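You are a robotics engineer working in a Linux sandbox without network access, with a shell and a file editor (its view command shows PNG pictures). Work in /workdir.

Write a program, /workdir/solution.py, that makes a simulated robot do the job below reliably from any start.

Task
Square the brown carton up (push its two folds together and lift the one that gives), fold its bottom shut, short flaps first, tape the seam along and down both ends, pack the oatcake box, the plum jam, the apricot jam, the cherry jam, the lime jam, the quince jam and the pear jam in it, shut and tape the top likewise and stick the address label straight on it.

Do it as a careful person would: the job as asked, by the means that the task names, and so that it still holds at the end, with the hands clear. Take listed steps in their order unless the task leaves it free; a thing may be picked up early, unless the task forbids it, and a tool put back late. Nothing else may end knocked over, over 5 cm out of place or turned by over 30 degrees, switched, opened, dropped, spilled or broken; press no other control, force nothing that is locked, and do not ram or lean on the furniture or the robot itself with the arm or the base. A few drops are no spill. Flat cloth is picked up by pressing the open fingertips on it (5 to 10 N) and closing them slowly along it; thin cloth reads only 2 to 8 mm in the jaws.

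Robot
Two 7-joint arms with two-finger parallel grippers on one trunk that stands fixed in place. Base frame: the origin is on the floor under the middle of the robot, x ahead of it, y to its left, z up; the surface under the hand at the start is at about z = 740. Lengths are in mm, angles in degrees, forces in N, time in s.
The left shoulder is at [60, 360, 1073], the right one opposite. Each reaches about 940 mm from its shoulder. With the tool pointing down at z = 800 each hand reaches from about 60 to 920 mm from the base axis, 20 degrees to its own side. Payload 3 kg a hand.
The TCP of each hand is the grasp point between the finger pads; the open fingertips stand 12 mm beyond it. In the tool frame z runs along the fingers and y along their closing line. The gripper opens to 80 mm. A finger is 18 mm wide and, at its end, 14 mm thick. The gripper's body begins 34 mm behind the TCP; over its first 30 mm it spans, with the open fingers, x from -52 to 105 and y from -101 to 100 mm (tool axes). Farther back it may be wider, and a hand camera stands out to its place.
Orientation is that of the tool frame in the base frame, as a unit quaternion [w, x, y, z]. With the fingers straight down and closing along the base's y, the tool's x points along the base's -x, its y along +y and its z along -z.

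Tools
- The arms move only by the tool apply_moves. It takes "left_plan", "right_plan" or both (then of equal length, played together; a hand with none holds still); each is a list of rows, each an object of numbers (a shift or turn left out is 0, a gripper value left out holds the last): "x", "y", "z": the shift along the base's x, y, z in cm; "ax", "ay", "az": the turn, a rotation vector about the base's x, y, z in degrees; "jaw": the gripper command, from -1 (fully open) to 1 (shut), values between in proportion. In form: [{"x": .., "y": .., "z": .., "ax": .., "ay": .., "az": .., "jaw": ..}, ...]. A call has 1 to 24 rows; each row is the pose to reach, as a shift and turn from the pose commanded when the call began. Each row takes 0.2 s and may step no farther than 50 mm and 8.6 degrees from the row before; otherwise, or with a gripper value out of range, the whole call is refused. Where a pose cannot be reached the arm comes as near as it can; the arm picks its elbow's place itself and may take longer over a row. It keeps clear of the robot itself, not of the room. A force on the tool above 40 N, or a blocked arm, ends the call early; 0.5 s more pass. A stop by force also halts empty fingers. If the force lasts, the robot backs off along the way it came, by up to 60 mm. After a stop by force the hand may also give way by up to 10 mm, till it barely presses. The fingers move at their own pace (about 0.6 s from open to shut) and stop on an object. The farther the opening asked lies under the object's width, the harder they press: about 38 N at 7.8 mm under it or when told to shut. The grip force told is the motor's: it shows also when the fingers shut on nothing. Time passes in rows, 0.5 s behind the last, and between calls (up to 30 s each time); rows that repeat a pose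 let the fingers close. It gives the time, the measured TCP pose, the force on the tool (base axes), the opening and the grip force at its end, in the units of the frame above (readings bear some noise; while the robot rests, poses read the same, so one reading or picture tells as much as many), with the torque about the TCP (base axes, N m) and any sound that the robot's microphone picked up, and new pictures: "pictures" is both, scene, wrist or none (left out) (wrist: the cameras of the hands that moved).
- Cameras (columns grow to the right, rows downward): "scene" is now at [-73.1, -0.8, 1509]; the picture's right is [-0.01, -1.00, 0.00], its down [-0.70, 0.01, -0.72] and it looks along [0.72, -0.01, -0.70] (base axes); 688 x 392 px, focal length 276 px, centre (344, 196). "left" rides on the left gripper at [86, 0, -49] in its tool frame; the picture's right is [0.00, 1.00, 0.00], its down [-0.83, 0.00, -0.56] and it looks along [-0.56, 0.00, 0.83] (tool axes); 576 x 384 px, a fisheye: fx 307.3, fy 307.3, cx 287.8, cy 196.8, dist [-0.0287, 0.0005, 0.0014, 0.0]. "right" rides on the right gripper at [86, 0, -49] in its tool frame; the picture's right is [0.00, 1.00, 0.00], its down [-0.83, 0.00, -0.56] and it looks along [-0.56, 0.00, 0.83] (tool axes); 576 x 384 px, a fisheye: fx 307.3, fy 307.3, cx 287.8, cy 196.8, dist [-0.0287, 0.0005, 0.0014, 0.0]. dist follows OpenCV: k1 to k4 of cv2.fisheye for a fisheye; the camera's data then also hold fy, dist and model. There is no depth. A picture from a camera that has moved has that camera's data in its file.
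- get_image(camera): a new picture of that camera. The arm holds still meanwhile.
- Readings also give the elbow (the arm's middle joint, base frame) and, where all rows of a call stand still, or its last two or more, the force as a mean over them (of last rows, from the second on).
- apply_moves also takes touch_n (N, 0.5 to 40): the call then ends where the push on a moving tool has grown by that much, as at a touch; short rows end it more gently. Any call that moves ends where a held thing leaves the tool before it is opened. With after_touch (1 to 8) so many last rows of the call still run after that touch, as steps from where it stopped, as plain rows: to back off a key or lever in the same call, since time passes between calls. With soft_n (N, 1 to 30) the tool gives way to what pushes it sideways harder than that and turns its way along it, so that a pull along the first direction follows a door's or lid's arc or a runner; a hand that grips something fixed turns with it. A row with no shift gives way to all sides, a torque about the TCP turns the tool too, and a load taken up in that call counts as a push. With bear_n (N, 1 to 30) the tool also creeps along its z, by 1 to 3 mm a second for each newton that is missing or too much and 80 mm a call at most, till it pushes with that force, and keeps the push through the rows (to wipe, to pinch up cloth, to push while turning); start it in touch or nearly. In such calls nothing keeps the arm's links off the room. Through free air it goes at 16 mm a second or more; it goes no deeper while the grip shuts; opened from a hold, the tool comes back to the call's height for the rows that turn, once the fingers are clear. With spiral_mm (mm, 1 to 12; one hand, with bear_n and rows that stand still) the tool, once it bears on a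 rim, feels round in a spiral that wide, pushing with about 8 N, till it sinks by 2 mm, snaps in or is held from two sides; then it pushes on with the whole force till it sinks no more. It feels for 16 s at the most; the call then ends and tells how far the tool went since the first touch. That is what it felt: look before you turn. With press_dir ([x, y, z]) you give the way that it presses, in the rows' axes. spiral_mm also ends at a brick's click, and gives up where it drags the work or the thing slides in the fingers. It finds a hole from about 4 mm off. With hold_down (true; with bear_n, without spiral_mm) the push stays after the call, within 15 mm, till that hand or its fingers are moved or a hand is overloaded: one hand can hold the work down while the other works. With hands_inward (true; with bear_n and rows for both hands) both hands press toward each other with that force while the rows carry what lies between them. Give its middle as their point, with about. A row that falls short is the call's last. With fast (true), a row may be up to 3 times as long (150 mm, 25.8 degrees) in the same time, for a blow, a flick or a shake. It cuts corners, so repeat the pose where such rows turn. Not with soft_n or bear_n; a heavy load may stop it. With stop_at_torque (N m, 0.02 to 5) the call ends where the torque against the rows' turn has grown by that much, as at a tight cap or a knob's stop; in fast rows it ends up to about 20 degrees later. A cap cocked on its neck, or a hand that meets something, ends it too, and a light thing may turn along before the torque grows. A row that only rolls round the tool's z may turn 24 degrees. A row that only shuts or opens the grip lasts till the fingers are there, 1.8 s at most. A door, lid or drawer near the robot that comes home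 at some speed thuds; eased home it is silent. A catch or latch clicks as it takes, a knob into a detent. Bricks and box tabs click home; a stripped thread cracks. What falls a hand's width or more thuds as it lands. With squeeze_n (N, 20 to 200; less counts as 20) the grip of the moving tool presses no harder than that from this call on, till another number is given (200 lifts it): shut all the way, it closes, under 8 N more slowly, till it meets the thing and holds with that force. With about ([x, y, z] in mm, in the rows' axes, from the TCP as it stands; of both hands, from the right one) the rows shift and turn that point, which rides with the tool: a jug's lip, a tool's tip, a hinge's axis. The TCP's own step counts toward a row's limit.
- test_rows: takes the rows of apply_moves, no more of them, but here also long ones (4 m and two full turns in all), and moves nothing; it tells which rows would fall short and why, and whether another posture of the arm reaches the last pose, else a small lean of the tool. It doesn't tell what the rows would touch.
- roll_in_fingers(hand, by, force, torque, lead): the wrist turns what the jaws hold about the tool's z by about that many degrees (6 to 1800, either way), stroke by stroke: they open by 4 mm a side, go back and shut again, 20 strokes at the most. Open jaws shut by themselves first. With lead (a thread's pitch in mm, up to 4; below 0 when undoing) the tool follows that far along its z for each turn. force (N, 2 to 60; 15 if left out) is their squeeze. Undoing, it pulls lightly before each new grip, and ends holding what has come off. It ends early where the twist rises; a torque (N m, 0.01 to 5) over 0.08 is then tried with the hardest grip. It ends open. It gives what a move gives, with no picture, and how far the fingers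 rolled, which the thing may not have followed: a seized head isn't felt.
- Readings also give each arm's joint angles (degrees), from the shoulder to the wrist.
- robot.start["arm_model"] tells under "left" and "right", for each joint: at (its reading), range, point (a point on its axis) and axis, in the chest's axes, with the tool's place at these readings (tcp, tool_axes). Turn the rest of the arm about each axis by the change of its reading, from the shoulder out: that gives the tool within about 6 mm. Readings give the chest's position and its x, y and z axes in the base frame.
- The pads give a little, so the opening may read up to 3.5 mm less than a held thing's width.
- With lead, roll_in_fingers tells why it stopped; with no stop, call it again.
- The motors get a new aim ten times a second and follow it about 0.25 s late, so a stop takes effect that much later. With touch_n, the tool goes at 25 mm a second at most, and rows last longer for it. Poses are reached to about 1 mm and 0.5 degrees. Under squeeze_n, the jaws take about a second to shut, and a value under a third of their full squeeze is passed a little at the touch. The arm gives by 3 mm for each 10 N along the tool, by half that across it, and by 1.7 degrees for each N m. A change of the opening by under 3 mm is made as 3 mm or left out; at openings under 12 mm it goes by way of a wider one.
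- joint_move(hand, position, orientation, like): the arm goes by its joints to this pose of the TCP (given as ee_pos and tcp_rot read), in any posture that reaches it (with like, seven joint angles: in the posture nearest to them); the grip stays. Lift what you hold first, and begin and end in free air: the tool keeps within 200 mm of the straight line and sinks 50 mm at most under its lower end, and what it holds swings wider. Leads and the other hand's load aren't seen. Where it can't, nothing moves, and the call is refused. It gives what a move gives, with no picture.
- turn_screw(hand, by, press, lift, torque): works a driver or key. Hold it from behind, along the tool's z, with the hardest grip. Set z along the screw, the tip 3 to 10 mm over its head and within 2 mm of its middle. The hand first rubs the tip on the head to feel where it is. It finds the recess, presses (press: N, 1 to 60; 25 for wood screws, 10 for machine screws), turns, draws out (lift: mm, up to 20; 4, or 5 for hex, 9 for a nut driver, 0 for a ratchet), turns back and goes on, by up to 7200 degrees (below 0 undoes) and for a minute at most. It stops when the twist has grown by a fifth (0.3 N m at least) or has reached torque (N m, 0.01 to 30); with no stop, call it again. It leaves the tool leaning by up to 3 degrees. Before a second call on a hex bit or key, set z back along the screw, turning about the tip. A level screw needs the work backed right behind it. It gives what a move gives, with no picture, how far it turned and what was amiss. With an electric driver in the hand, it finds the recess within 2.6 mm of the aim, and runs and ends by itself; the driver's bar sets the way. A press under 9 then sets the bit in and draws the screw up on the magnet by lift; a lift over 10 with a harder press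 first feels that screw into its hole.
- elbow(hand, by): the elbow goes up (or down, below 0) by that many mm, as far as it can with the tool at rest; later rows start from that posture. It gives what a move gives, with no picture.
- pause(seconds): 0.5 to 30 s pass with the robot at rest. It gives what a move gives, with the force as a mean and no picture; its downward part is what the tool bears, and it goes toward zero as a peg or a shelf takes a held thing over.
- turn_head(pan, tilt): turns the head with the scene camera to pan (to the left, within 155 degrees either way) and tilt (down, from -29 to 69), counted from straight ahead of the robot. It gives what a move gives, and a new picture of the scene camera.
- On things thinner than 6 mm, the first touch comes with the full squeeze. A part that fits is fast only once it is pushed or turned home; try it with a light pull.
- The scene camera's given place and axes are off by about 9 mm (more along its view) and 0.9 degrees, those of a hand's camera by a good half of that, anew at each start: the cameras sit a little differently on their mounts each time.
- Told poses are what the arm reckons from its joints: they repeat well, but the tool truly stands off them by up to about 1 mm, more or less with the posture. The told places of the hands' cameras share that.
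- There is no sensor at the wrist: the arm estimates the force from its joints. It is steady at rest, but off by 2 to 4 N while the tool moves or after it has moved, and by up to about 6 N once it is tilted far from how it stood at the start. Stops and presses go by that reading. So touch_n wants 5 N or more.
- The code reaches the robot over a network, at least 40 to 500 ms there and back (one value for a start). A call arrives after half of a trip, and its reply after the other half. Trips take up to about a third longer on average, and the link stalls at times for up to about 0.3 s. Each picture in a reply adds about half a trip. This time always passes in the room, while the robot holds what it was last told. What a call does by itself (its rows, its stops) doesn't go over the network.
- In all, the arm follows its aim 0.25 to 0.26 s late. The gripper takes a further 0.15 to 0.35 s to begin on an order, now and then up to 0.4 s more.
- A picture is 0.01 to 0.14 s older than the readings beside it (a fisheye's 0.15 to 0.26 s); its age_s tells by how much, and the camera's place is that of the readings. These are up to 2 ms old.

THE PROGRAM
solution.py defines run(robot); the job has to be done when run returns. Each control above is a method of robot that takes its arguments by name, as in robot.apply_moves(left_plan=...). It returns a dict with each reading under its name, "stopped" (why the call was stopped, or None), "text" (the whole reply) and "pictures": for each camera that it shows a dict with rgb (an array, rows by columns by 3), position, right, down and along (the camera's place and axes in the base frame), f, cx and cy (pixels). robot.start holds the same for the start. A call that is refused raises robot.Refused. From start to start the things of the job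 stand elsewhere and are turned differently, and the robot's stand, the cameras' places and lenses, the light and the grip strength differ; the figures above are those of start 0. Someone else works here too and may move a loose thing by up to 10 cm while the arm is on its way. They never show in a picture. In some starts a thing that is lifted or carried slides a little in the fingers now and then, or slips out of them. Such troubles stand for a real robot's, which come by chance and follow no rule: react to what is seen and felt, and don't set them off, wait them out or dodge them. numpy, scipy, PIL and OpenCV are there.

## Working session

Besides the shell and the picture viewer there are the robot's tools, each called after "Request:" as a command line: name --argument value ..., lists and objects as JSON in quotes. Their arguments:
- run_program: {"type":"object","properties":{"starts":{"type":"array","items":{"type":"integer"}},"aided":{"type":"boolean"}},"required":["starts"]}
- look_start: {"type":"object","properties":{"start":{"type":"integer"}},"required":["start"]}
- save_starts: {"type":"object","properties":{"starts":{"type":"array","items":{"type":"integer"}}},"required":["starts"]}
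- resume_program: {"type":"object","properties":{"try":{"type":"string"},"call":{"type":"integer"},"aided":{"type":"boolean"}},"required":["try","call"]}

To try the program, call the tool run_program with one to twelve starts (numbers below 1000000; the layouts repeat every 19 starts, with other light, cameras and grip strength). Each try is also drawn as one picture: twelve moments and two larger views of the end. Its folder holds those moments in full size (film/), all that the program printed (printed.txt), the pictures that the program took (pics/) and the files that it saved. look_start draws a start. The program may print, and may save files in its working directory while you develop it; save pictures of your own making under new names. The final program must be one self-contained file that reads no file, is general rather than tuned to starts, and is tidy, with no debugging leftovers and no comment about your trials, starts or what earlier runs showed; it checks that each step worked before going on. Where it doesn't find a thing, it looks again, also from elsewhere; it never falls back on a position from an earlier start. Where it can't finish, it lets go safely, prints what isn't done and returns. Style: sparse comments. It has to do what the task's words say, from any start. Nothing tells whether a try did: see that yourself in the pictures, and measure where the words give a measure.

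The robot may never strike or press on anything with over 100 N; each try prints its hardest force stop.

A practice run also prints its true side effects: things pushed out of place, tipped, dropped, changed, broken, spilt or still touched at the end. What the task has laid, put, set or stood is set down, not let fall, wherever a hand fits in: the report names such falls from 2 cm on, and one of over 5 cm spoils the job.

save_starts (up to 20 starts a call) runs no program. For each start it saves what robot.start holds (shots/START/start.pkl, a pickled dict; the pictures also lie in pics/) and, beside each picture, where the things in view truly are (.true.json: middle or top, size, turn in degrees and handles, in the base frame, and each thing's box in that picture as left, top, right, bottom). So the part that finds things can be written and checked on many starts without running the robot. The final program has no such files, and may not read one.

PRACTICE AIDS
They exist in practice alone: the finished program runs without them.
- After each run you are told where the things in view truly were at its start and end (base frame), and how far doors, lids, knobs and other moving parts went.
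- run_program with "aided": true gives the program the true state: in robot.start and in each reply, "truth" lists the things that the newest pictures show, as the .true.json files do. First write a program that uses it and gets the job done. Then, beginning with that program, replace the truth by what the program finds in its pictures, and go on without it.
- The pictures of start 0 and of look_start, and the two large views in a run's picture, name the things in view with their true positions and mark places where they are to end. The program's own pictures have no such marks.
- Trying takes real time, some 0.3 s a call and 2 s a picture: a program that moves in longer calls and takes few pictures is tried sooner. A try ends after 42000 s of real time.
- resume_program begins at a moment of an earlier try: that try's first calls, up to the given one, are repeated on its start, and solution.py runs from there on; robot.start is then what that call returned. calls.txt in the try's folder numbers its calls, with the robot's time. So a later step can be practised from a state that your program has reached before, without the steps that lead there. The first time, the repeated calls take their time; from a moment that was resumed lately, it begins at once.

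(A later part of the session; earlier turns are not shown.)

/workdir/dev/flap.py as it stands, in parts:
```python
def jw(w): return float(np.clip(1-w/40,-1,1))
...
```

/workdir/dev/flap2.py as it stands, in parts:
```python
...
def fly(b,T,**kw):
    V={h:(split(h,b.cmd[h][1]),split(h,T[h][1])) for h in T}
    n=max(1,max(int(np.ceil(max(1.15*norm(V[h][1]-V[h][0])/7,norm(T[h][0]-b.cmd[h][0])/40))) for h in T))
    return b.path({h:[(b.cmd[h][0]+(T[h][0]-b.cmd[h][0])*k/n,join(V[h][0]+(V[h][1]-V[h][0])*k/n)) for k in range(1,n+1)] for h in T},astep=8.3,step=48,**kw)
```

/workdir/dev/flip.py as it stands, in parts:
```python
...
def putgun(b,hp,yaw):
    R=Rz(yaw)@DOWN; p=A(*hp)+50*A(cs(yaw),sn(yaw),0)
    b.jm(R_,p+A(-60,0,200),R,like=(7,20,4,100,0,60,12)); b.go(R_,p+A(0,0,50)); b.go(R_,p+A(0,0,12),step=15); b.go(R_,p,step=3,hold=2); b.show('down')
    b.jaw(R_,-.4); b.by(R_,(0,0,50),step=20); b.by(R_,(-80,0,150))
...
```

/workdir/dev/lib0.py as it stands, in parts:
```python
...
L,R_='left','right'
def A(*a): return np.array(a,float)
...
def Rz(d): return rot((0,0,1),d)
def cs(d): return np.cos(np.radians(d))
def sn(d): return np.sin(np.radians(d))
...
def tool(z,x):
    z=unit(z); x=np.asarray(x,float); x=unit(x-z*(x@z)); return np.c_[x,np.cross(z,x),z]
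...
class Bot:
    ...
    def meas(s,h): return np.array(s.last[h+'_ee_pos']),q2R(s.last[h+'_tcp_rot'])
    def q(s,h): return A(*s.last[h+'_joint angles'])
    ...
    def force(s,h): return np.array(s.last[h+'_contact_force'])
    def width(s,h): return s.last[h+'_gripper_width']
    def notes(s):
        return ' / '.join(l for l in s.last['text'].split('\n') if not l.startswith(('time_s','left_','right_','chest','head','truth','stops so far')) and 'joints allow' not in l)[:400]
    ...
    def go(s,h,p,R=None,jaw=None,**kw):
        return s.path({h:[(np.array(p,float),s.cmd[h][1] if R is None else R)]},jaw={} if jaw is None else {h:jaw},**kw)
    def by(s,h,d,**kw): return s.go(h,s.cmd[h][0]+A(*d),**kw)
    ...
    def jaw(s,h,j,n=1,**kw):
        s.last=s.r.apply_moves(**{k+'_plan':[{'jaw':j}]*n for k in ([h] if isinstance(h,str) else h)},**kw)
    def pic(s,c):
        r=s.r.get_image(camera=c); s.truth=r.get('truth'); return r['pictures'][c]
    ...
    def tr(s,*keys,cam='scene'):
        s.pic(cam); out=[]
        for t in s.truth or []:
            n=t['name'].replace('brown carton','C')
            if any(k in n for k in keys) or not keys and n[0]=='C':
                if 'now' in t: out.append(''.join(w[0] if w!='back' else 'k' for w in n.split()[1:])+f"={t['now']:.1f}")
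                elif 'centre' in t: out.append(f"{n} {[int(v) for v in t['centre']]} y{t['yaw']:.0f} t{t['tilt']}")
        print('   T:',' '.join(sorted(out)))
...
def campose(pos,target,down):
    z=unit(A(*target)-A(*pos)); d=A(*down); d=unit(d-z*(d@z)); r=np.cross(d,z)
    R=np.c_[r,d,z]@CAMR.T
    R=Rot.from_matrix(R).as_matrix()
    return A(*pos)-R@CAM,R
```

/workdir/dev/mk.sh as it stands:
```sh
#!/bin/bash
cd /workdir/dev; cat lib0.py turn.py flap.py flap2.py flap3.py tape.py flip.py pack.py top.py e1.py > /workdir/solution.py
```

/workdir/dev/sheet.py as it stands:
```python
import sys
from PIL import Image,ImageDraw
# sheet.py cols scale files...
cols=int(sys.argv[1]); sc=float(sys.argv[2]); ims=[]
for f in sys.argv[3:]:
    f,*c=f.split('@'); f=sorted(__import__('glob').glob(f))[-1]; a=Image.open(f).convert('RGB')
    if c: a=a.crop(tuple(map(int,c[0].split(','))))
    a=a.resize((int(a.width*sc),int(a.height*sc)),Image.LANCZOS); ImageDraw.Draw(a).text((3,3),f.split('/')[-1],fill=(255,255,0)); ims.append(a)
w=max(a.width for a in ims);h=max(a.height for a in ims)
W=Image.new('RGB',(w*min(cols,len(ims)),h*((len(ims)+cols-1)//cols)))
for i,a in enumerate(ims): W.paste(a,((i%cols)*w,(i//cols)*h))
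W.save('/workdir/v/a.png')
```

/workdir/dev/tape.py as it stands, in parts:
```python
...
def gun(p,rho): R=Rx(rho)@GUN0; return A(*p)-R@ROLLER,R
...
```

Request:
resume_program --try "057_start0" --call 371 --aided true

```text
start 0: the program ran to its end; ended at 801 s after 72 calls; force stops 0; side effects: parcel gun is still touched; picture: runs/058_start0/film.png
truly, at the start (base frame, mm): oatcake box middle [719.0, 250.0, 770.0], turned 57.0 degrees; brown carton inside top [675.0, 70.0, 828.0], turned -90.0 degrees; plum jam middle [765.0, 368.0, 772.0], turned 77.0 degrees; apricot jam middle [563.0, 234.0, 772.0], turned 22.0 degrees; cherry jam middle [625.0, 432.0, 772.0], turned -41.0 degrees; lime jam middle [599.0, -341.0, 772.0], turned 100.0 degrees; quince jam middle [593.0, -466.0, 772.0], turned -20.0 degrees; pear jam middle [690.0, -287.0, 772.0], turned -75.0 degrees; address label middle [845.0, 295.0, 815.0], turned -90.0 degrees; brown carton back bottom flap middle [626.0, -100.0, 752.0], turned to 0.0 degrees (shut 90.0, open 0.0); brown carton back wall middle [720.0, -100.0, 752.0], turned to 178.0 degrees (shut 90.0, open 0.0); brown carton back top flap middle [814.0, -100.0, 752.0], turned to 0.0 degrees (shut 90.0, open 0.0); blue tape gun middle [834.0, -371.0, 769.0], turned 10.0 degrees; brown carton left bottom flap middle [630.0, 105.0, 749.0], turned to 0.0 degrees (shut 90.0, open 0.0); brown carton left wall middle [720.0, 105.0, 749.0], turned to 2.0 degrees (shut 90.0, open 0.0); brown carton front bottom flap middle [626.0, 70.0, 742.0], turned to 0.0 degrees (shut 90.0, open 0.0)
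truly, at the end (base frame, mm): brown carton middle [726.0, -15.0, 792.0], turned -92.0 degrees; oatcake box middle [667.0, -11.0, 773.0], turned -177.0 degrees; plum jam middle [691.0, 60.0, 779.0], turned 77.0 degrees; apricot jam middle [588.0, 55.0, 779.0], turned 110.0 degrees; cherry jam middle [638.0, 58.0, 779.0], turned -44.0 degrees; lime jam middle [690.0, -82.0, 779.0], turned 104.0 degrees; quince jam middle [586.0, -83.0, 779.0], turned 165.0 degrees; pear jam middle [638.0, -82.0, 779.0], turned 15.0 degrees; address label middle [845.0, 295.0, 815.0], turned -90.0 degrees; blue tape gun middle [637.0, -311.0, 1086.0], turned 178.0 degrees; brown carton right top flap middle [637.0, -91.0, 839.0], turned to 89.7 degrees (shut 90.0, open 0.0); brown carton right wall middle [635.0, -134.0, 792.0], turned to 89.9 degrees (shut 90.0, open 0.0); brown carton front top flap middle [682.0, -13.0, 843.0], turned to 90.0 degrees (shut 90.0, open 0.0); brown carton back top flap middle [595.0, -11.0, 843.0], turned to 90.0 degrees (shut 90.0, open 0.0); brown carton right bottom flap middle [637.0, -91.0, 745.0], turned to 89.7 degrees (shut 90.0, open 0.0); brown carton back wall middle [552.0, -10.0, 792.0], turned to 90.1 degrees (shut 90.0, open 0.0)
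truly, parts that move: brown carton back bottom flap turns from 90 (shut) to 0 (open) degrees: 0 at the start, 0 to 90.1 on the way, 90 at the end; brown carton back wall turns from 90 (shut) to 0 (open) degrees: 178 at the start, 90 to 178 on the way, 90.1 at the end; brown carton back top flap turns from 90 (shut) to 0 (open) degrees: 0 at the start, -40.1 to 90 on the way, 90 at the end; brown carton left bottom flap turns from 90 (shut) to 0 (open) degrees: 0 at the start, 0 to 89.9 on the way, 89.7 at the end; brown carton left wall turns from 90 (shut) to 0 (open) degrees: 2 at the start, 2 to 90 on the way, 89.9 at the end; brown carton front bottom flap turns from 90 (shut) to 0 (open) degrees: 0 at the start, 0 to 90.1 on the way, 90 at the end; brown carton right top flap turns from 90 (shut) to 0 (open) degrees: 1.1 at the start, -112 to 100.8 on the way, 89.7 at the end; brown carton left top flap turns from 90 (shut) to 0 (open) degrees: 1.1 at the start, -112.5 to 100.9 on the way, 89.7 at the end
.6 rtf=89.6
free t 706.4 | l [728.9  11.8 941.5] F[ 1.3  2.  -1. ] w55.7 | r [ 549.4 -185.1 1002.6] F[-1.2  0.  -1.2] w55.4
     [639. -12.] [('ftf', 44.2), ('ltf', 86.8), ('ktf', 44.4), ('rtf', 86.8), ('lw', 89.9), ('fbf', 90.0)] [-92.0]
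held t 712.7 | l [639.6  56.1 861.6] F[ 2.5 -0.1  7.2] w39.0 | r [ 549.  -185.7 1002.1] F[-1.1 -0.4 -0.6] w55.4
     [639. -12.] [('ltf', 89.6), ('ktf', 88.5), ('ftf', 88.0), ('lw', 89.9), ('lbf', 89.7), ('kw', 90.1)] [-92.0]
grip t 721.6 | l [639.5  56.1 860.7] F[ 2.7 -0.3  5.6] w39.7 | r [ 794.5 -395.5  769. ] F[-0.1 -0.6  0.3] w22.1
lifted t 725.6 | l [639.5  56.1 860.7] F[ 2.1 -0.2  5.7] w39.7 | r [ 734.2 -394.9  969. ] F[-1.1 -0.7 -3.9] w22.1
ready roller [ 639.4 -171.5  917.6] F [-1.  -2.2 -4.2] w 22.1 L [ 2.4 -0.8  5.2] [  51.   -5.  -34.  139. -156.   48.  -14.]
near roller [ 640.  -154.9  791.2] F [-1.  -2.9 -3.6] w 22.1 L [ 2.6 -0.5  5. ] [  58.   17.  -37.  140. -155.   62.    6.]
  note: heard: rip
wall roller [ 640.  -149.9  790. ] F [-1.7 -6.4 -4.1] w 22.1 L [ 2.3 -0.3  5.1] [  58.   17.  -36.  139. -154.   62.    4.]
  note: heard: snap, rip
round roller [ 639.9 -123.7  859.3] F [-1.5 -3.1 -2.2] w 22.1 L [ 3.4 -0.9  3.7] [  59.    6.  -36.  138. -152.   56.   -5.]
  note: heard: rip, rip
-10 roller [640.5 -20.3 859. ] F [-2.2 -3.2  2.9] w 22.1 L [ 3.6 -0.9  3.5] [  65.   14.  -32.  129. -138.   55.  -10.]
  note: heard: rip, rip
  note: heard: rip, rip
  note: heard: rip
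118 roller [638.9 105.  856.6] F [-1.2 -3.4 -0.9] w 22.1 L [ 0.7  1.  -0.8] [  68.   58.  -20.   69.  -98.   55. -112.]
held roller [639.  105.3 856.6] F [-2.  -3.  -0.4] w 22.1 L [-1.4  3.9  7.4] [  68.   59.  -20.   69.  -98.   55. -113.]
  note: heard: rip
round roller [637.5 123.3 838.3] F [-1.2  5.7 -2.6] w 22.1 L [-0.5  1.8  7. ] [  68.   63.  -19.   64.  -97.   55. -113.]
  note: heard: rip, snap, rip
down roller [637.3 123.4 787.2] F [-0.5  3.9 -3.2] w 22.1 L [-0.6  1.7  6.9] [  67.   69.  -19.   59.  -96.   56. -111.]
  note: heard: rip, snap
cut roller [637.9 124.  790.3] F [ 0.2  5.7 -2. ] w 22.1 L [-0.3  1.6  6.9] [  70.   50.  -23.   84. -104.   54.  -72.]
  note: the right forearm leant on something, up to 28 N / stopped in row 13 (right hand): the arm was blocked (forearm on something outside); the commanded pose is now the measured one
STOP t 800.0 | l [ 600.8  429.1 1166.9] F[ 1.3  2.8 -1.8] w80.0 | r [ 638.4 -293.9 1129.7] F[-0.8 -2.2 -5.7] w22.1
   T: C [726, -15, 792] y-92 t90 ftf=90.0 ktf=90.0 rbf=89.7 rtf=89.7 rw=89.9
```

```bash
cd /workdir; head -22 runs/058_start0/printed.txt | cut -c1-170; tail -32 runs/058_start0/calls.txt | tr '\n' ';'; python3 dev/sheet.py 1 2 'runs/058_start0/pics/*scene.png'
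```

```text
105 t 649.8 | l [648.2 117.  841.1] F[ 3.1 -2.6  4.3] w80.0 | r [ 648.9 -140.9  840.1] F[1.4 2.3 5.7] w80.0
     [638. -12.] [('rw', 90.0), ('lw', 90.0), ('ltf', 95.1), ('rtf', 97.1), ('rbf', 89.7), ('lbf', 89.7)] [-91.0]
rest t 652.5 | l [647.8 167.4 980.1] F[ 1.7  1.1 -0.5] w79.7 | r [ 648.9 -190.9  980.5] F[ 0.  -0.9 -0.9] w80.0
     [638. -12.] [('ltf', 40.7), ('rtf', 43.2), ('rw', 90.0), ('lw', 90.0), ('ftf', -18.7), ('ktf', -17.8)] [-91.0]
short t 663.4 | l [560.1  90.7 859.2] F[ 1.1 -1.1  4.8] w79.4 | r [ 716.1 -113.3  859.8] F[1.6 2.1 8.5] w79.7
     [638. -12.] [('rtf', 100.8), ('ltf', 100.9), ('ftf', -18.7), ('ktf', -17.8), ('lw', 90.0), ('rw', 90.0)] [-91.0]
pinch t 676.4 | l [596.1  91.6 864.9] F[-8.4  3.6 20.8] w23.0 | r [ 681.5 -114.1  865.8] F[ 7.   0.6 20.2] w22.7
     [638. -12.] [('ltf', 92.8), ('rtf', 92.1), ('lw', 90.0), ('rw', 90.0), ('ftf', 52.9), ('ktf', 54.3)] [-91.0]
back t 679.4 | l [589.   91.2 875.7] F[ 1.8 -0.1 10.8] w50.2 | r [ 689.  -114.4  876.4] F[ 0.3 -0.2 16.4] w49.6
     [639. -12.] [('ltf', 92.0), ('rtf', 91.3), ('lw', 90.0), ('rw', 90.0), ('ftf', 26.0), ('ktf', 26.7)] [-92.0]
  off right [-1.1 -0.8 -7.5] 0.5 [-31.7  48.5  47.5 109.3  78.5  40.2 -11.9]
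up t 681.1 | l [588.3  91.9 891.1] F[ 1.9 -0.4 -4.2] w51.5 | r [ 687.9 -115.2  890.9] F[ 1.1  0.2 -2.2] w51.5
     [639. -12.] [('rtf', 84.3), ('ltf', 84.4), ('ftf', 25.1), ('ktf', 25.7), ('rw', 90.0), ('lw', 90.0)] [-92.0]
out t 684.3 | l [588.5 182.7 981.4] F[ 3.8  0.8 -3. ] w51.5 | r [ 687.9 -205.5  980.6] F[ 0.9  0.5 -1.5] w51.5
     [639. -12.] [('rtf', 84.3), ('ltf', 84.4), ('rw', 90.0), ('lw', 90.0), ('ftf', 25.1), ('ktf', 25.7)] [-92.0]
  off left [-0.7  0.9 -6.4] 1.2 [ -9.8  15.4  15.7 115.8  50.2  65.1 -18. ]
90 t 701.6 | l [700.3  -7.4 864.3] F[5.6 1.6 2.6] w55.0 | r [578.3 -15.6 862.6] F[-5.5 -1.5  4. ] w55.0
   T: C [725, -14, 792] y-92 t90 ftf=85.7 kbf=90.0 ktf=87.2 kw=90.1 ltf=89.6 rtf=89.6
free t 706.4 | l [728.9  11.8 941.5] F[ 1.3  2.  -1. ] w55.7 | r [ 549.4 -185.1 1002.6] F[-1.2  0.  -1.2] w55.4
     [639. -12.] [('ftf', 44.2), ('ltf', 86.8), ('ktf', 44.4), ('rtf', 86.8), ('lw', 89.9), ('fbf', 90.0)] [-92.0]
held t 712.7 | l [639.6  56.1 861.6] F[ 2.5 -0.1  7.2] w39.0 | r [ 549.  -185.7 1002.1] F[-1.1 -0.4 -0.6] w55.4
     [639. -12.] [('ltf', 89.6), ('ktf', 88.5), ('ftf', 88.0), ('lw', 89.9), ('lbf', 89.7), ('kw', 90.1)] [-92.0]
412 718.3 s apply_moves;413 720.0 s apply_moves;414 721.6 s apply_moves;415 723.1 s apply_moves;416 725.6 s apply_moves;417 727.2 s apply_moves;418 732.3 s joint_move;419 733.8 s apply_moves;420 735.6 s apply_moves;421 737.5 s apply_moves;422 739.6 s apply_moves;423 743.2 s apply_moves;424 746.9 s apply_moves;425 748.2 s apply_moves;426 752.3 s apply_moves;427 757.0 s apply_moves;428 761.7 s apply_moves;429 764.0 s apply_moves;430 766.9 s apply_moves;431 768.9 s apply_moves;432 771.2 s apply_moves;433 773.5 s apply_moves;434 777.2 s apply_moves;435 780.1 s apply_moves;436 783.1 s apply_moves;437 786.0 s apply_moves;438 788.0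 s apply_moves;439 789.7 s apply_moves;440 793.4 s apply_moves;441 795.8 s apply_moves;442 800.0 s apply_moves;443 800.4 s get_image;
```

View /workdir/v/a.png

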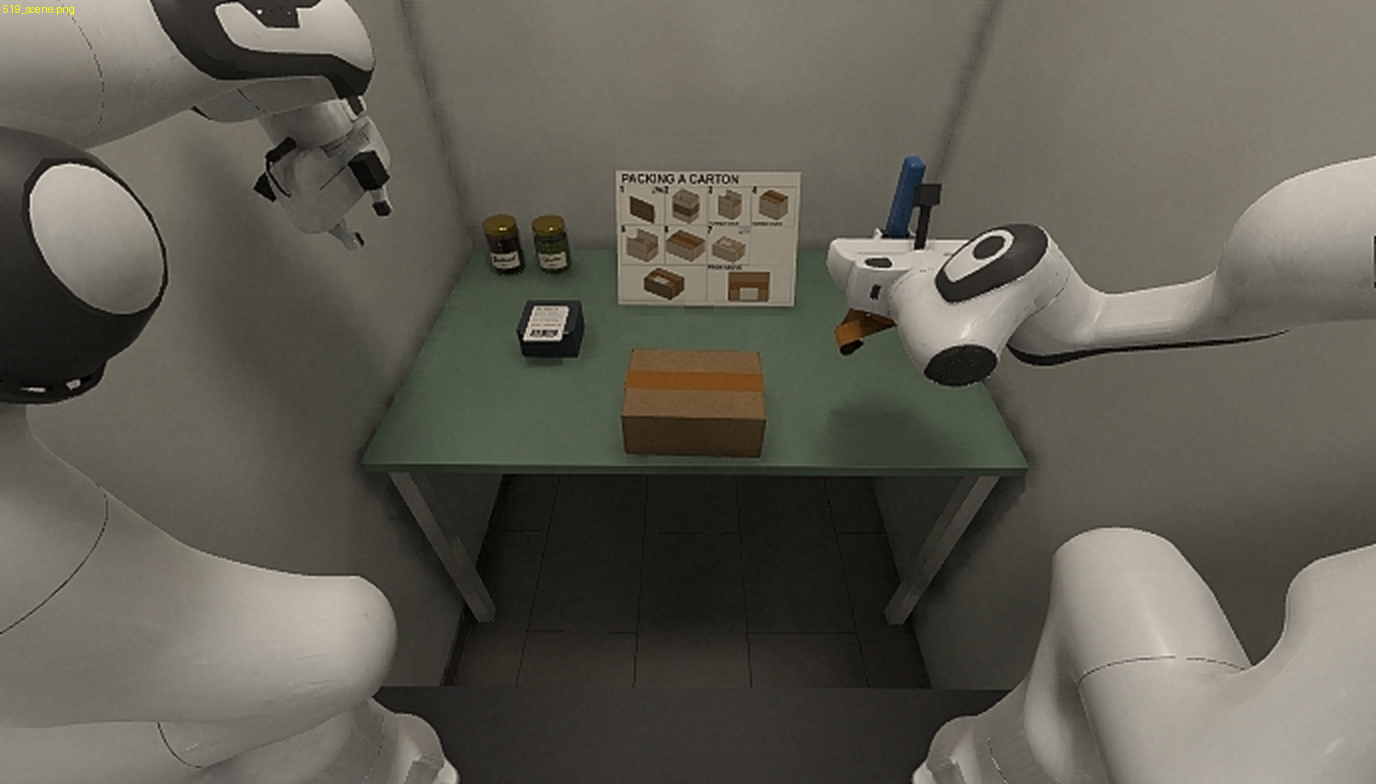

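```bash
cd /workdir; cat > dev/e1.py <<'E'
def run(robot):
    b=Bot(robot); c=A(638,-12); top=845
    G=lambda y,z,r:gun((c[0],c[1]+y,top+z),r)
    print(b.q(R_),b.last['right_elbow'])
    b.go(R_,*G(-60,120,-10)); print(b.q(R_),b.last['right_elbow'])
    putgun(b,(745,-404,769),10); b.tr('gun'); print(b.q(R_),b.last['right_elbow'])
    fly(b,{L:campose((640,290,900),(640,110,800),(0,0,1)),R_:campose((640,-310,900),(640,-134,800),(0,0,1))},jaw={L:-1,R_:-1}); b.pic('left'); b.pic('right')
    b.by(L,(0,30,100)); b.by(R_,(0,-30,100))
    fly(b,{L:campose((660,295,880),(820,295,815),(0,0,1))}); b.pic('left')
    b.by(L,(0,0,60)); fly(b,{L:campose((770,430,850),(820,295,810),(0,0,1))}); b.pic('left'); print([t for t in b.truth if 'label' in t['name']])
E
dev/mk.sh
```

```text
(no output)
```

Request:
resume_program --try "058_start0" --call 441 --aided true

```text
start 0: the program ran to its end; ended at 833 s after 19 calls; force stops 0; side effects: none; picture: runs/059_start0/film.png
truly, at the start (base frame, mm): oatcake box middle [719.0, 250.0, 770.0], turned 57.0 degrees; brown carton inside top [675.0, 70.0, 828.0], turned -90.0 degrees; plum jam middle [765.0, 368.0, 772.0], turned 77.0 degrees; apricot jam middle [563.0, 234.0, 772.0], turned 22.0 degrees; cherry jam middle [625.0, 432.0, 772.0], turned -41.0 degrees; lime jam middle [599.0, -341.0, 772.0], turned 100.0 degrees; quince jam middle [593.0, -466.0, 772.0], turned -20.0 degrees; pear jam middle [690.0, -287.0, 772.0], turned -75.0 degrees; address label middle [845.0, 295.0, 815.0], turned -90.0 degrees; brown carton back bottom flap middle [626.0, -100.0, 752.0], turned to 0.0 degrees (shut 90.0, open 0.0); brown carton back wall middle [720.0, -100.0, 752.0], turned to 178.0 degrees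 (shut 90.0, open 0.0); brown carton back top flap middle [814.0, -100.0, 752.0], turned to 0.0 degrees (shut 90.0, open 0.0); blue tape gun middle [834.0, -371.0, 769.0], turned 10.0 degrees; brown carton left bottom flap middle [630.0, 105.0, 749.0], turned to 0.0 degrees (shut 90.0, open 0.0); brown carton left wall middle [720.0, 105.0, 749.0], turned to 2.0 degrees (shut 90.0, open 0.0); brown carton front bottom flap middle [626.0, 70.0, 742.0], turned to 0.0 degrees (shut 90.0, open 0.0)
truly, at the end (base frame, mm): brown carton middle [726.0, -15.0, 792.0], turned -92.0 degrees; address label middle [845.0, 295.0, 815.0], turned -90.0 degrees; label feeder middle [871.0, 295.0, 777.0], turned -90.0 degrees; brown carton right top flap middle [637.0, -91.0, 839.0], turned to 89.7 degrees (shut 90.0, open 0.0); brown carton right wall middle [635.0, -134.0, 792.0], turned to 89.9 degrees (shut 90.0, open 0.0); brown carton front top flap middle [682.0, -13.0, 843.0], turned to 90.0 degrees (shut 90.0, open 0.0); brown carton back top flap middle [595.0, -11.0, 843.0], turned to 90.0 degrees (shut 90.0, open 0.0); brown carton right bottom flap middle [637.0, -91.0, 745.0], turned to 89.7 degrees (shut 90.0, open 0.0); brown carton left wall middle [642.0, 109.0, 792.0], turned to 89.9 degrees (shut 90.0, open 0.0); brown carton back wall middle [552.0, -10.0, 792.0], turned to 90.1 degrees (shut 90.0, open 0.0); brown carton left top flap middle [641.0, 66.0, 839.0], turned to 89.7 degrees (shut 90.0, open 0.0); blue tape gun middle [834.0, -371.0, 769.0], turned 10.0 degrees; brown carton front bottom flap middle [682.0, -13.0, 742.0], turned to 90.0 degrees (shut 90.0, open 0.0); brown carton back bottom flap middle [595.0, -11.0, 742.0], turned to 90.0 degrees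 (shut 90.0, open 0.0); gherkin jar middle [1180.0, 345.0, 805.0], turned -85.0 degrees; beetroot jar middle [1180.0, 465.0, 805.0], turned -85.0 degrees
truly, parts that move: brown carton back bottom flap turns from 90 (shut) to 0 (open) degrees: 0 at the start, 0 to 90 on the way, 90 at the end; brown carton back wall turns from 90 (shut) to 0 (open) degrees: 178 at the start, 90 to 178 on the way, 90.1 at the end; brown carton back top flap turns from 90 (shut) to 0 (open) degrees: 0 at the start, -17.8 to 90 on the way, 90 at the end; brown carton left bottom flap turns from 90 (shut) to 0 (open) degrees: 0 at the start, 0 to 89.7 on the way, 89.7 at the end; brown carton left wall turns from 90 (shut) to 0 (open) degrees: 2 at the start, 2 to 90 on the way, 89.9 at the end; brown carton front bottom flap turns from 90 (shut) to 0 (open) degrees: 0 at the start, 0 to 90 on the way, 90 at the end; brown carton right top flap turns from 90 (shut) to 0 (open) degrees: -58 at the start, -58 to 100.8 on the way, 89.7 at the end; brown carton left top flap turns from 90 (shut) to 0 (open) degrees: -58.3 at the start, -58.3 to 100.9 on the way, 89.7 at the end
[ 69.4  38.1 -22.   81.8 -99.7  50.7 -84.1] [178.9, -132.0, 1274.0]
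[  63.7    0.5  -31.   126.6 -132.9   47.8  -45.7] [131.1, -313.0, 1388.0]
down t 809.1 | l [ 600.3  429.1 1166.9] F[ 1.5  1.5 -1.1] w80.0 | r [ 793.8 -396.1  769.1] F[ 0.4 -0.1 -3.1] w22.1
   T: blue tape gun [834, -371, 769] y10 t0
[-11.3  24.2   9.2 101.1  -4.5  54.9 -10.4] [262.9, -387.0, 1327.9]
[{'name': 'address label', 'centre': [845.0, 295.0, 815.0], 'size': [76.0, 114.0, 0.0], 'yaw': -90.0, 'tilt': 0, 'foot_top_z': [814.0, 816.0]}, {'name': 'label feeder', 'centre': [871.0, 295.0, 777.0], 'size': [120.0, 118.0, 75.0], 'yaw': -90.0, 'tilt': 0, 'foot_top_z': [740.0, 815.0]}]
```

```bash
cd /workdir; tail -12 runs/059_start0/calls.txt | tr '\n' ';'; python3 dev/sheet.py 2 1.2 $(ls runs/059_start0/pics/*t.png | tail -4)
```

```text
449 813.5 s apply_moves;450 813.6 s get_image;451 818.0 s apply_moves;452 818.1 s get_image;453 818.4 s get_image;454 820.5 s apply_moves;455 822.5 s apply_moves;456 826.6 s apply_moves;457 826.8 s get_image;458 828.8 s apply_moves;459 832.4 s apply_moves;460 832.5 s get_image;
```

View /workdir/v/a.png

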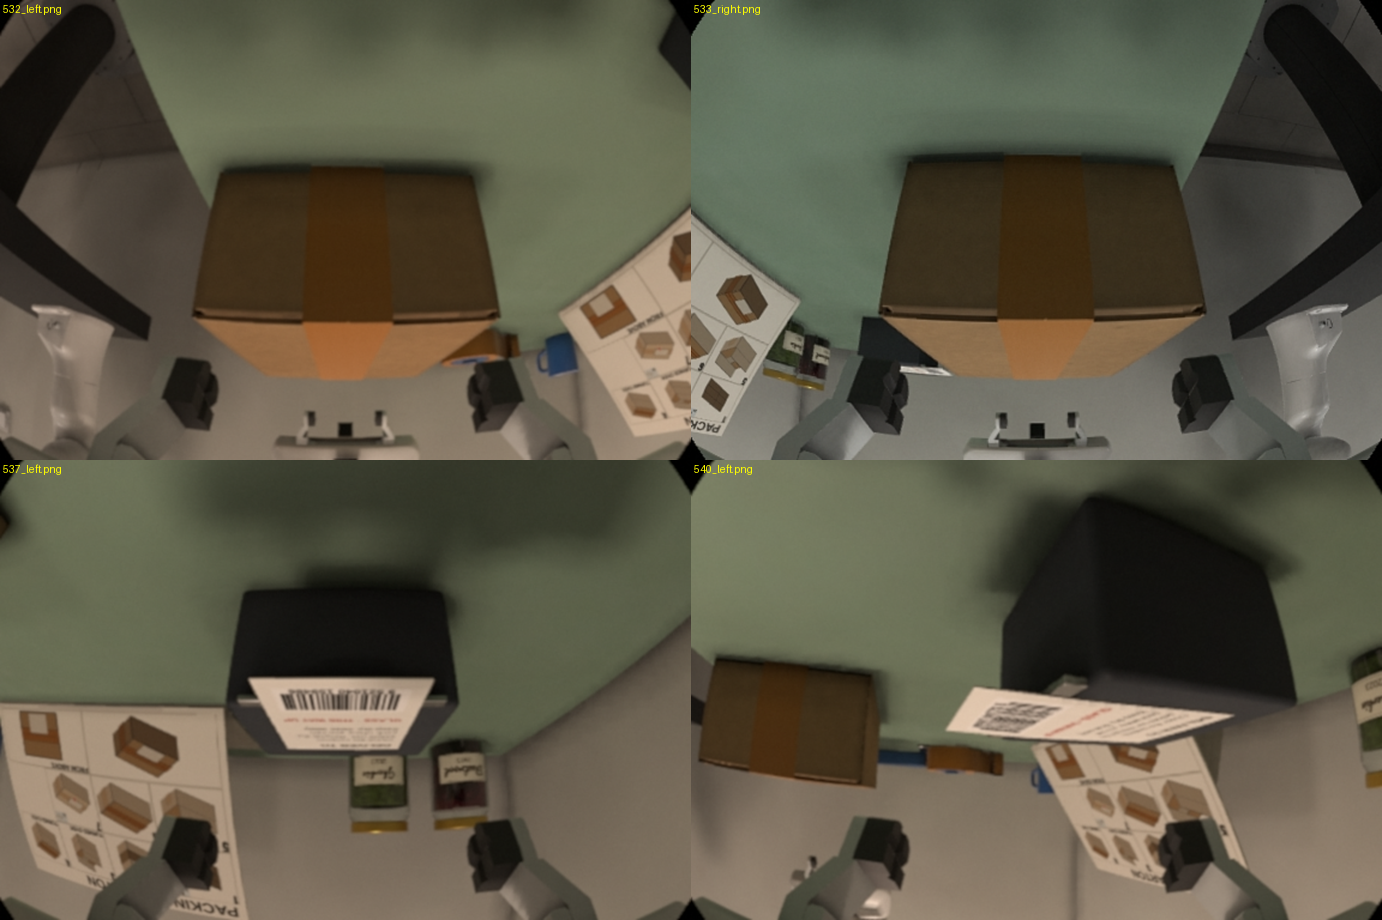

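```bash
cd /workdir; cat > dev/e1.py <<'E'
def lab(b,tag):
    b.pic('right'); t=[t for t in b.truth if t['name']=='address label']
    print(tag,b.meas(L)[0],'F',b.force(L),'T',b.last['left_wrist_torque'],'w',b.width(L),t and [t[0][k] for k in ('centre','yaw','tilt','foot_top_z')],b.q(L).round(),b.notes())
def labR(p,yaw=0): return Rz(yaw)@tool((cs(p),0,-sn(p)),(0,1,0))
def run(robot):
    b=Bot(robot); b.by(L,(0,0,120))
    fly(b,{R_:campose((740,40,900),(810,295,815),(0,0,1))})
    R=labR(32); p=A(798,295,815)
    fly(b,{L:(p-R[:,2]*60+A(0,0,100),R)},jaw={L:jw(26)}); b.go(L,p+A(-40,0,5)); b.go(L,p,step=8,hold=1); lab(b,'at')
    b.jaw(L,jw(12),n=2); lab(b,'12')
    b.jaw(L,1,n=2,squeeze_n=20); lab(b,'shut')
    b.go(L,p+A(0,0,15),step=4,hold=1); lab(b,'15')
    b.go(L,p+A(-20,0,60),step=8,hold=1); lab(b,'60')
    b.go(L,p+A(-40,0,130),labR(10),step=15,hold=1); lab(b,'130')
E
dev/mk.sh
```

```text
(no output)
```

Request:
resume_program --try "059_start0" --call 460 --aided true

```text
start 0: the program ran to its end; ended at 841 s after 4 calls; force stops 0; side effects: none; picture: runs/060_start0/film.png
truly, at the start (base frame, mm): oatcake box middle [719.0, 250.0, 770.0], turned 57.0 degrees; brown carton inside top [675.0, 70.0, 828.0], turned -90.0 degrees; plum jam middle [765.0, 368.0, 772.0], turned 77.0 degrees; apricot jam middle [563.0, 234.0, 772.0], turned 22.0 degrees; cherry jam middle [625.0, 432.0, 772.0], turned -41.0 degrees; lime jam middle [599.0, -341.0, 772.0], turned 100.0 degrees; quince jam middle [593.0, -466.0, 772.0], turned -20.0 degrees; pear jam middle [690.0, -287.0, 772.0], turned -75.0 degrees; address label middle [845.0, 295.0, 815.0], turned -90.0 degrees; brown carton back bottom flap middle [626.0, -100.0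, 752.0], turned to 0.0 degrees (shut 90.0, open 0.0); brown carton back wall middle [720.0, -100.0, 752.0], turned to 178.0 degrees (shut 90.0, open 0.0); brown carton back top flap middle [814.0, -100.0, 752.0], turned to 0.0 degrees (shut 90.0, open 0.0); blue tape gun middle [834.0, -371.0, 769.0], turned 10.0 degrees; brown carton left bottom flap middle [630.0, 105.0, 749.0], turned to 0.0 degrees (shut 90.0, open 0.0); brown carton left wall middle [720.0, 105.0, 749.0], turned to 2.0 degrees (shut 90.0, open 0.0); brown carton front bottom flap middle [626.0, 70.0, 742.0], turned to 0.0 degrees (shut 90.0, open 0.0)
truly, at the end (base frame, mm): brown carton middle [726.0, -15.0, 792.0], turned -92.0 degrees; address label middle [845.0, 295.0, 815.0], turned -90.0 degrees; brown carton left top flap middle [641.0, 66.0, 839.0], turned to 89.7 degrees (shut 90.0, open 0.0); brown carton left wall middle [642.0, 109.0, 792.0], turned to 89.9 degrees (shut 90.0, open 0.0); brown carton front top flap middle [682.0, -13.0, 843.0], turned to 90.0 degrees (shut 90.0, open 0.0); label feeder middle [871.0, 295.0, 777.0], turned -90.0 degrees; brown carton back top flap middle [595.0, -11.0, 843.0], turned to 90.0 degrees (shut 90.0, open 0.0); brown carton front bottom flap middle [682.0, -13.0, 742.0], turned to 90.0 degrees (shut 90.0, open 0.0); brown carton right top flap middle [637.0, -91.0, 839.0], turned to 89.7 degrees (shut 90.0, open 0.0); brown carton back bottom flap middle [595.0, -11.0, 742.0], turned to 90.0 degrees (shut 90.0, open 0.0); brown carton back wall middle [552.0, -10.0, 792.0], turned to 90.1 degrees (shut 90.0, open 0.0); carton leaflet middle [1109.0, -45.0, 873.0], turned -90.0 degrees; gherkin jar middle [1180.0, 345.0, 805.0], turned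 -85.0 degrees; beetroot jar middle [1180.0, 465.0, 805.0], turned -85.0 degrees
truly, parts that move: brown carton back bottom flap turns from 90 (shut) to 0 (open) degrees: 0 at the start, 0 to 90 on the way, 90 at the end; brown carton back wall turns from 90 (shut) to 0 (open) degrees: 178 at the start, 90.1 to 178 on the way, 90.1 at the end; brown carton back top flap turns from 90 (shut) to 0 (open) degrees: 0 at the start, 0 to 90 on the way, 90 at the end; brown carton left bottom flap turns from 90 (shut) to 0 (open) degrees: 0 at the start, 0 to 0 on the way, 0 at the end; brown carton left wall turns from 90 (shut) to 0 (open) degrees: 2 at the start, 2 to 89.9 on the way, 89.9 at the end; brown carton front bottom flap turns from 90 (shut) to 0 (open) degrees: 0 at the start, 0 to 90 on the way, 90 at the end; brown carton front top flap turns from 90 (shut) to 0 (open) degrees: 90 at the start, 90 to 90 on the way, 90 at the end; brown carton left top flap turns from 90 (shut) to 0 (open) degrees: 89.7 at the start, 89.7 to 89.7 on the way, 89.7 at the end
  note: the left forearm leant on something, up to 67 N / hardest press of base, trunk or arm so far: 66 N / stopped in row 1 (left hand): the arm was blocked; the commanded pose is now the measured one
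STOP t 840.4 | l [803.4 330.1 992.2] F[ 3.1  2.1 -2. ] w80.0 | r [764.3 135.6 914.4] F[ 0.4  0.4 -0.6] w80.0
   T: C [726, -15, 792] y-92 t90 fbf=90.0 ftf=90.0 kbf=90.0 ktf=90.0 kw=90.1 ltf=89.7 lw=89.9 rtf=89.7
```

```bash
cd /workdir; tail -16 runs/060_start0/calls.txt | tr '\n' ';'; python3 dev/sheet.py 3 1.6 $(ls runs/060_start0/pics/*right.png | tail -6 | sed 's/$/@150,100,430,384/')
```

```text
449 813.5 s apply_moves;450 813.6 s get_image;451 818.0 s apply_moves;452 818.1 s get_image;453 818.4 s get_image;454 820.5 s apply_moves;455 822.5 s apply_moves;456 826.6 s apply_moves;457 826.8 s get_image;458 828.8 s apply_moves;459 832.4 s apply_moves;460 832.5 s get_image;461 834.7 s apply_moves;462 838.3 s apply_moves;463 840.4 s apply_moves;464 840.5 s get_image;ls: cannot access 'runs/060_start0/pics/*right.png': No such file or directory
Traceback (most recent call last):
  File "/workdir/dev/sheet.py", line 9, in <module>
    w=max(a.width for a in ims);h=max(a.height for a in ims)
ValueError: max() iterable argument is empty
```

View /workdir/v/a.png

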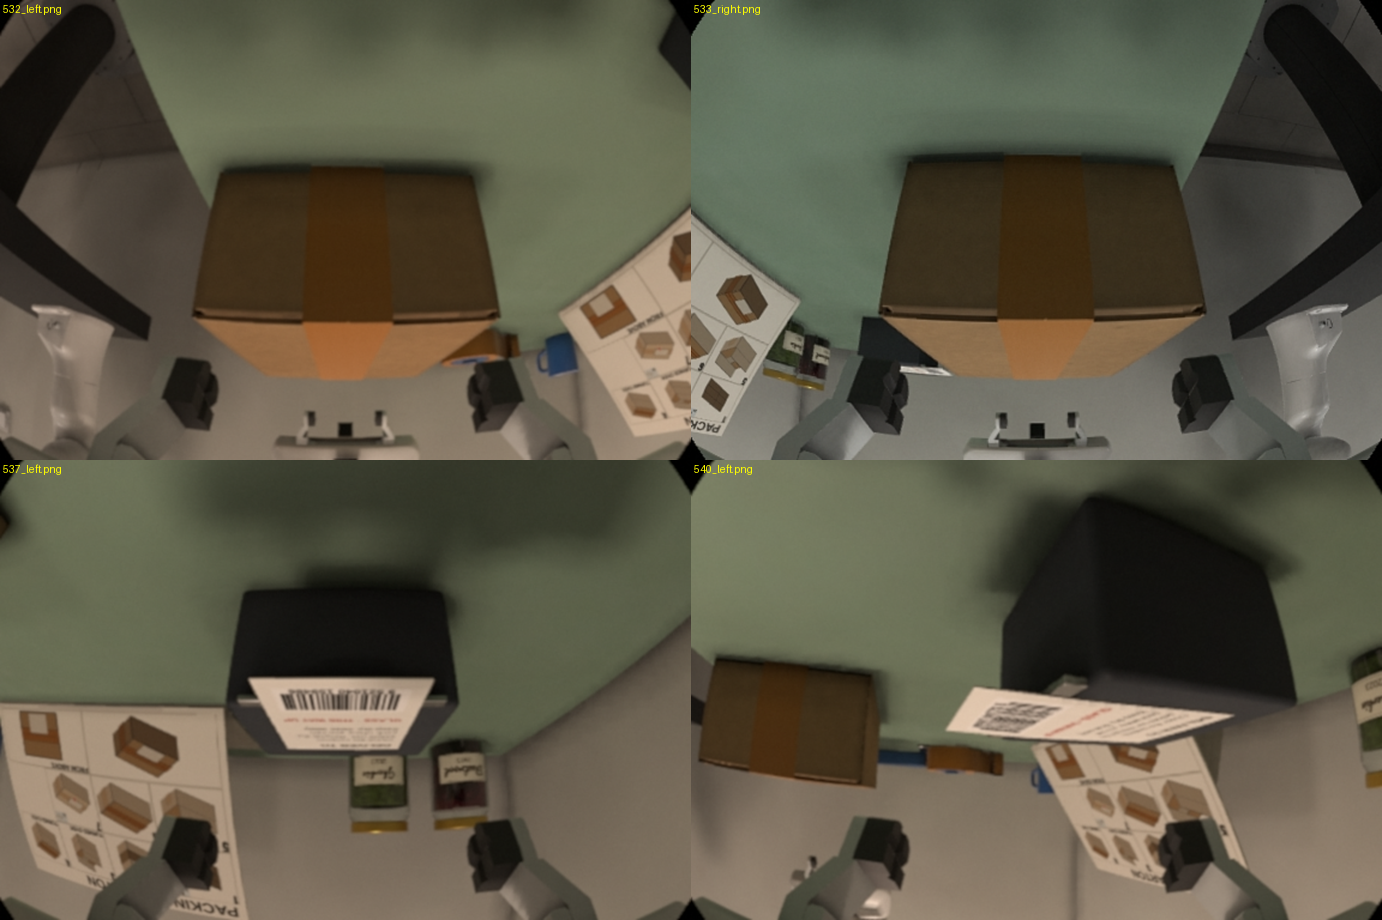

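Request:
resume_program --try "059_start0" --call 455 --aided true

```text
start 0: the program crashed; ended at 839 s after 12 calls; force stops 0; side effects: none; picture: runs/061_start0/film.png
truly, at the start (base frame, mm): oatcake box middle [719.0, 250.0, 770.0], turned 57.0 degrees; brown carton inside top [675.0, 70.0, 828.0], turned -90.0 degrees; plum jam middle [765.0, 368.0, 772.0], turned 77.0 degrees; apricot jam middle [563.0, 234.0, 772.0], turned 22.0 degrees; cherry jam middle [625.0, 432.0, 772.0], turned -41.0 degrees; lime jam middle [599.0, -341.0, 772.0], turned 100.0 degrees; quince jam middle [593.0, -466.0, 772.0], turned -20.0 degrees; pear jam middle [690.0, -287.0, 772.0], turned -75.0 degrees; address label middle [845.0, 295.0, 815.0], turned -90.0 degrees; brown carton back bottom flap middle [626.0, -100.0, 752.0], turned to 0.0 degrees (shut 90.0, open 0.0); brown carton back wall middle [720.0, -100.0, 752.0], turned to 178.0 degrees (shut 90.0, open 0.0); brown carton back top flap middle [814.0, -100.0, 752.0], turned to 0.0 degrees (shut 90.0, open 0.0); blue tape gun middle [834.0, -371.0, 769.0], turned 10.0 degrees; brown carton left bottom flap middle [630.0, 105.0, 749.0], turned to 0.0 degrees (shut 90.0, open 0.0); brown carton left wall middle [720.0, 105.0, 749.0], turned to 2.0 degrees (shut 90.0, open 0.0); brown carton front bottom flap middle [626.0, 70.0, 742.0], turned to 0.0 degrees (shut 90.0, open 0.0)
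truly, at the end (base frame, mm): brown carton middle [726.0, -15.0, 792.0], turned -92.0 degrees; address label middle [845.0, 295.0, 815.0], turned -90.0 degrees; brown carton left wall middle [642.0, 109.0, 792.0], turned to 89.9 degrees (shut 90.0, open 0.0); brown carton front top flap middle [682.0, -13.0, 843.0], turned to 90.0 degrees (shut 90.0, open 0.0); label feeder middle [871.0, 295.0, 777.0], turned -90.0 degrees; brown carton back top flap middle [595.0, -11.0, 843.0], turned to 90.0 degrees (shut 90.0, open 0.0); brown carton right top flap middle [637.0, -91.0, 839.0], turned to 89.7 degrees (shut 90.0, open 0.0); brown carton back wall middle [552.0, -10.0, 792.0], turned to 90.1 degrees (shut 90.0, open 0.0); carton leaflet middle [1109.0, -45.0, 873.0], turned -90.0 degrees; gherkin jar middle [1180.0, 345.0, 805.0], turned -85.0 degrees
truly, parts that move: brown carton back bottom flap turns from 90 (shut) to 0 (open) degrees: 0 at the start, 0 to 0 on the way, 0 at the end; brown carton back wall turns from 90 (shut) to 0 (open) degrees: 178 at the start, 90.1 to 178 on the way, 90.1 at the end; brown carton back top flap turns from 90 (shut) to 0 (open) degrees: 0 at the start, 0 to 90 on the way, 90 at the end; brown carton left bottom flap turns from 90 (shut) to 0 (open) degrees: 0 at the start, 0 to 0 on the way, 0 at the end; brown carton left wall turns from 90 (shut) to 0 (open) degrees: 2 at the start, 2 to 89.9 on the way, 89.9 at the end; brown carton front bottom flap turns from 90 (shut) to 0 (open) degrees: 0 at the start, 0 to 0 on the way, 0 at the end; brown carton front top flap turns from 90 (shut) to 0 (open) degrees: 90 at the start, 90 to 90 on the way, 90 at the end; brown carton right top flap turns from 90 (shut) to 0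 (open) degrees: 89.7 at the start, 89.7 to 89.7 on the way, 89.7 at the end
  note: left hand out of reach, approached as far as the arm can: row 1 (row 1: joint 6 at its end (1 is at the shoulder); short by 31.0 mm and 0.0 degrees)
  off left [-11.1   0.6 125.7] 0.6 [ 25.   33.2 -20.5 124.3   0.8 -32.6 -77. ]
  note: left hand out of reach, approached as far as the arm can: row 2 (row 2: joint 6 at its end (1 is at the shoulder); short by 4.0 mm and 0.0 degrees)
  off left [-45.6   0.6 121.5] 0.2 [ 26.1  35.5 -22.4 122.8  -1.  -32.9 -74.2]
at [752.4 295.6 936.5] F [ 0.7  1.  -0.1] T [-0.13, 0.12, -0.05] w 25.9 [[845.0, 295.0, 815.0], -90.0, 0, [814.0, 816.0]] [ 26.  36. -22. 123.  -1. -33. -74.] left hand out of reach, approached as far as the arm can: row 2 (row 2: joint 6 at its end (1 is at the shoulder); short by 4.0 mm and 0.0 degrees)
12 [752.5 294.5 935.9] F [ 0.8  1.3 -0.2] T [-0.17, 0.2, -0.03] w 12.2 [[845.0, 295.0, 815.0], -90.0, 0, [814.0, 816.0]] [ 26.  36. -22. 123.  -1. -33. -74.] 
shut [752.5 294.5 935.9] F [ 0.8  1.2 -0.3] T [-0.17, 0.2, 0.0] w 0.0 [[845.0, 295.0, 815.0], -90.0, 0, [814.0, 816.0]] [ 26.  36. -22. 123.  -1. -33. -74.] 
  note: left hand out of reach, approached as far as the arm can: row 4 (row 4: joint 6 at its end (1 is at the shoulder); short by 4.0 mm and 0.0 degrees)
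  off left [-26.2   0.1  62.9] 0.5 [ 25.5  37.2 -21.9 121.2  -1.3 -32.5 -73.6]
Traceback (most recent call last):
  File "solution.py", line 440, in run
    b.go(L,p+A(0,0,15),step=4,hold=1); lab(b,'15')
    ~~~~^^^^^^^^^^^^^^^^^^^^^^^^^^^^^
  File "solution.py", line 103, in go
    return s.path({h:[(np.array(p,float),s.cmd[h][1] if R is None else R)]},jaw={} if jaw is None else {h:jaw},**kw)
           ~~~~~~^^^^^^^^^^^^^^^^^^^^^^^^^^^^^^^^^^^^^^^^^^^^^^^^^^^^^^^^^^^^^^^^^^^^^^^^^^^^^^^^^^^^^^^^^^^^^^^^^^^
  File "solution.py", line 88, in path
    s.last=s.r.apply_moves(**args,**k2)
           ~~~~~~~~~~~~~~~^^^^^^^^^^^^^
Refused: row 1 steps farther than a row can; nothing moved
```

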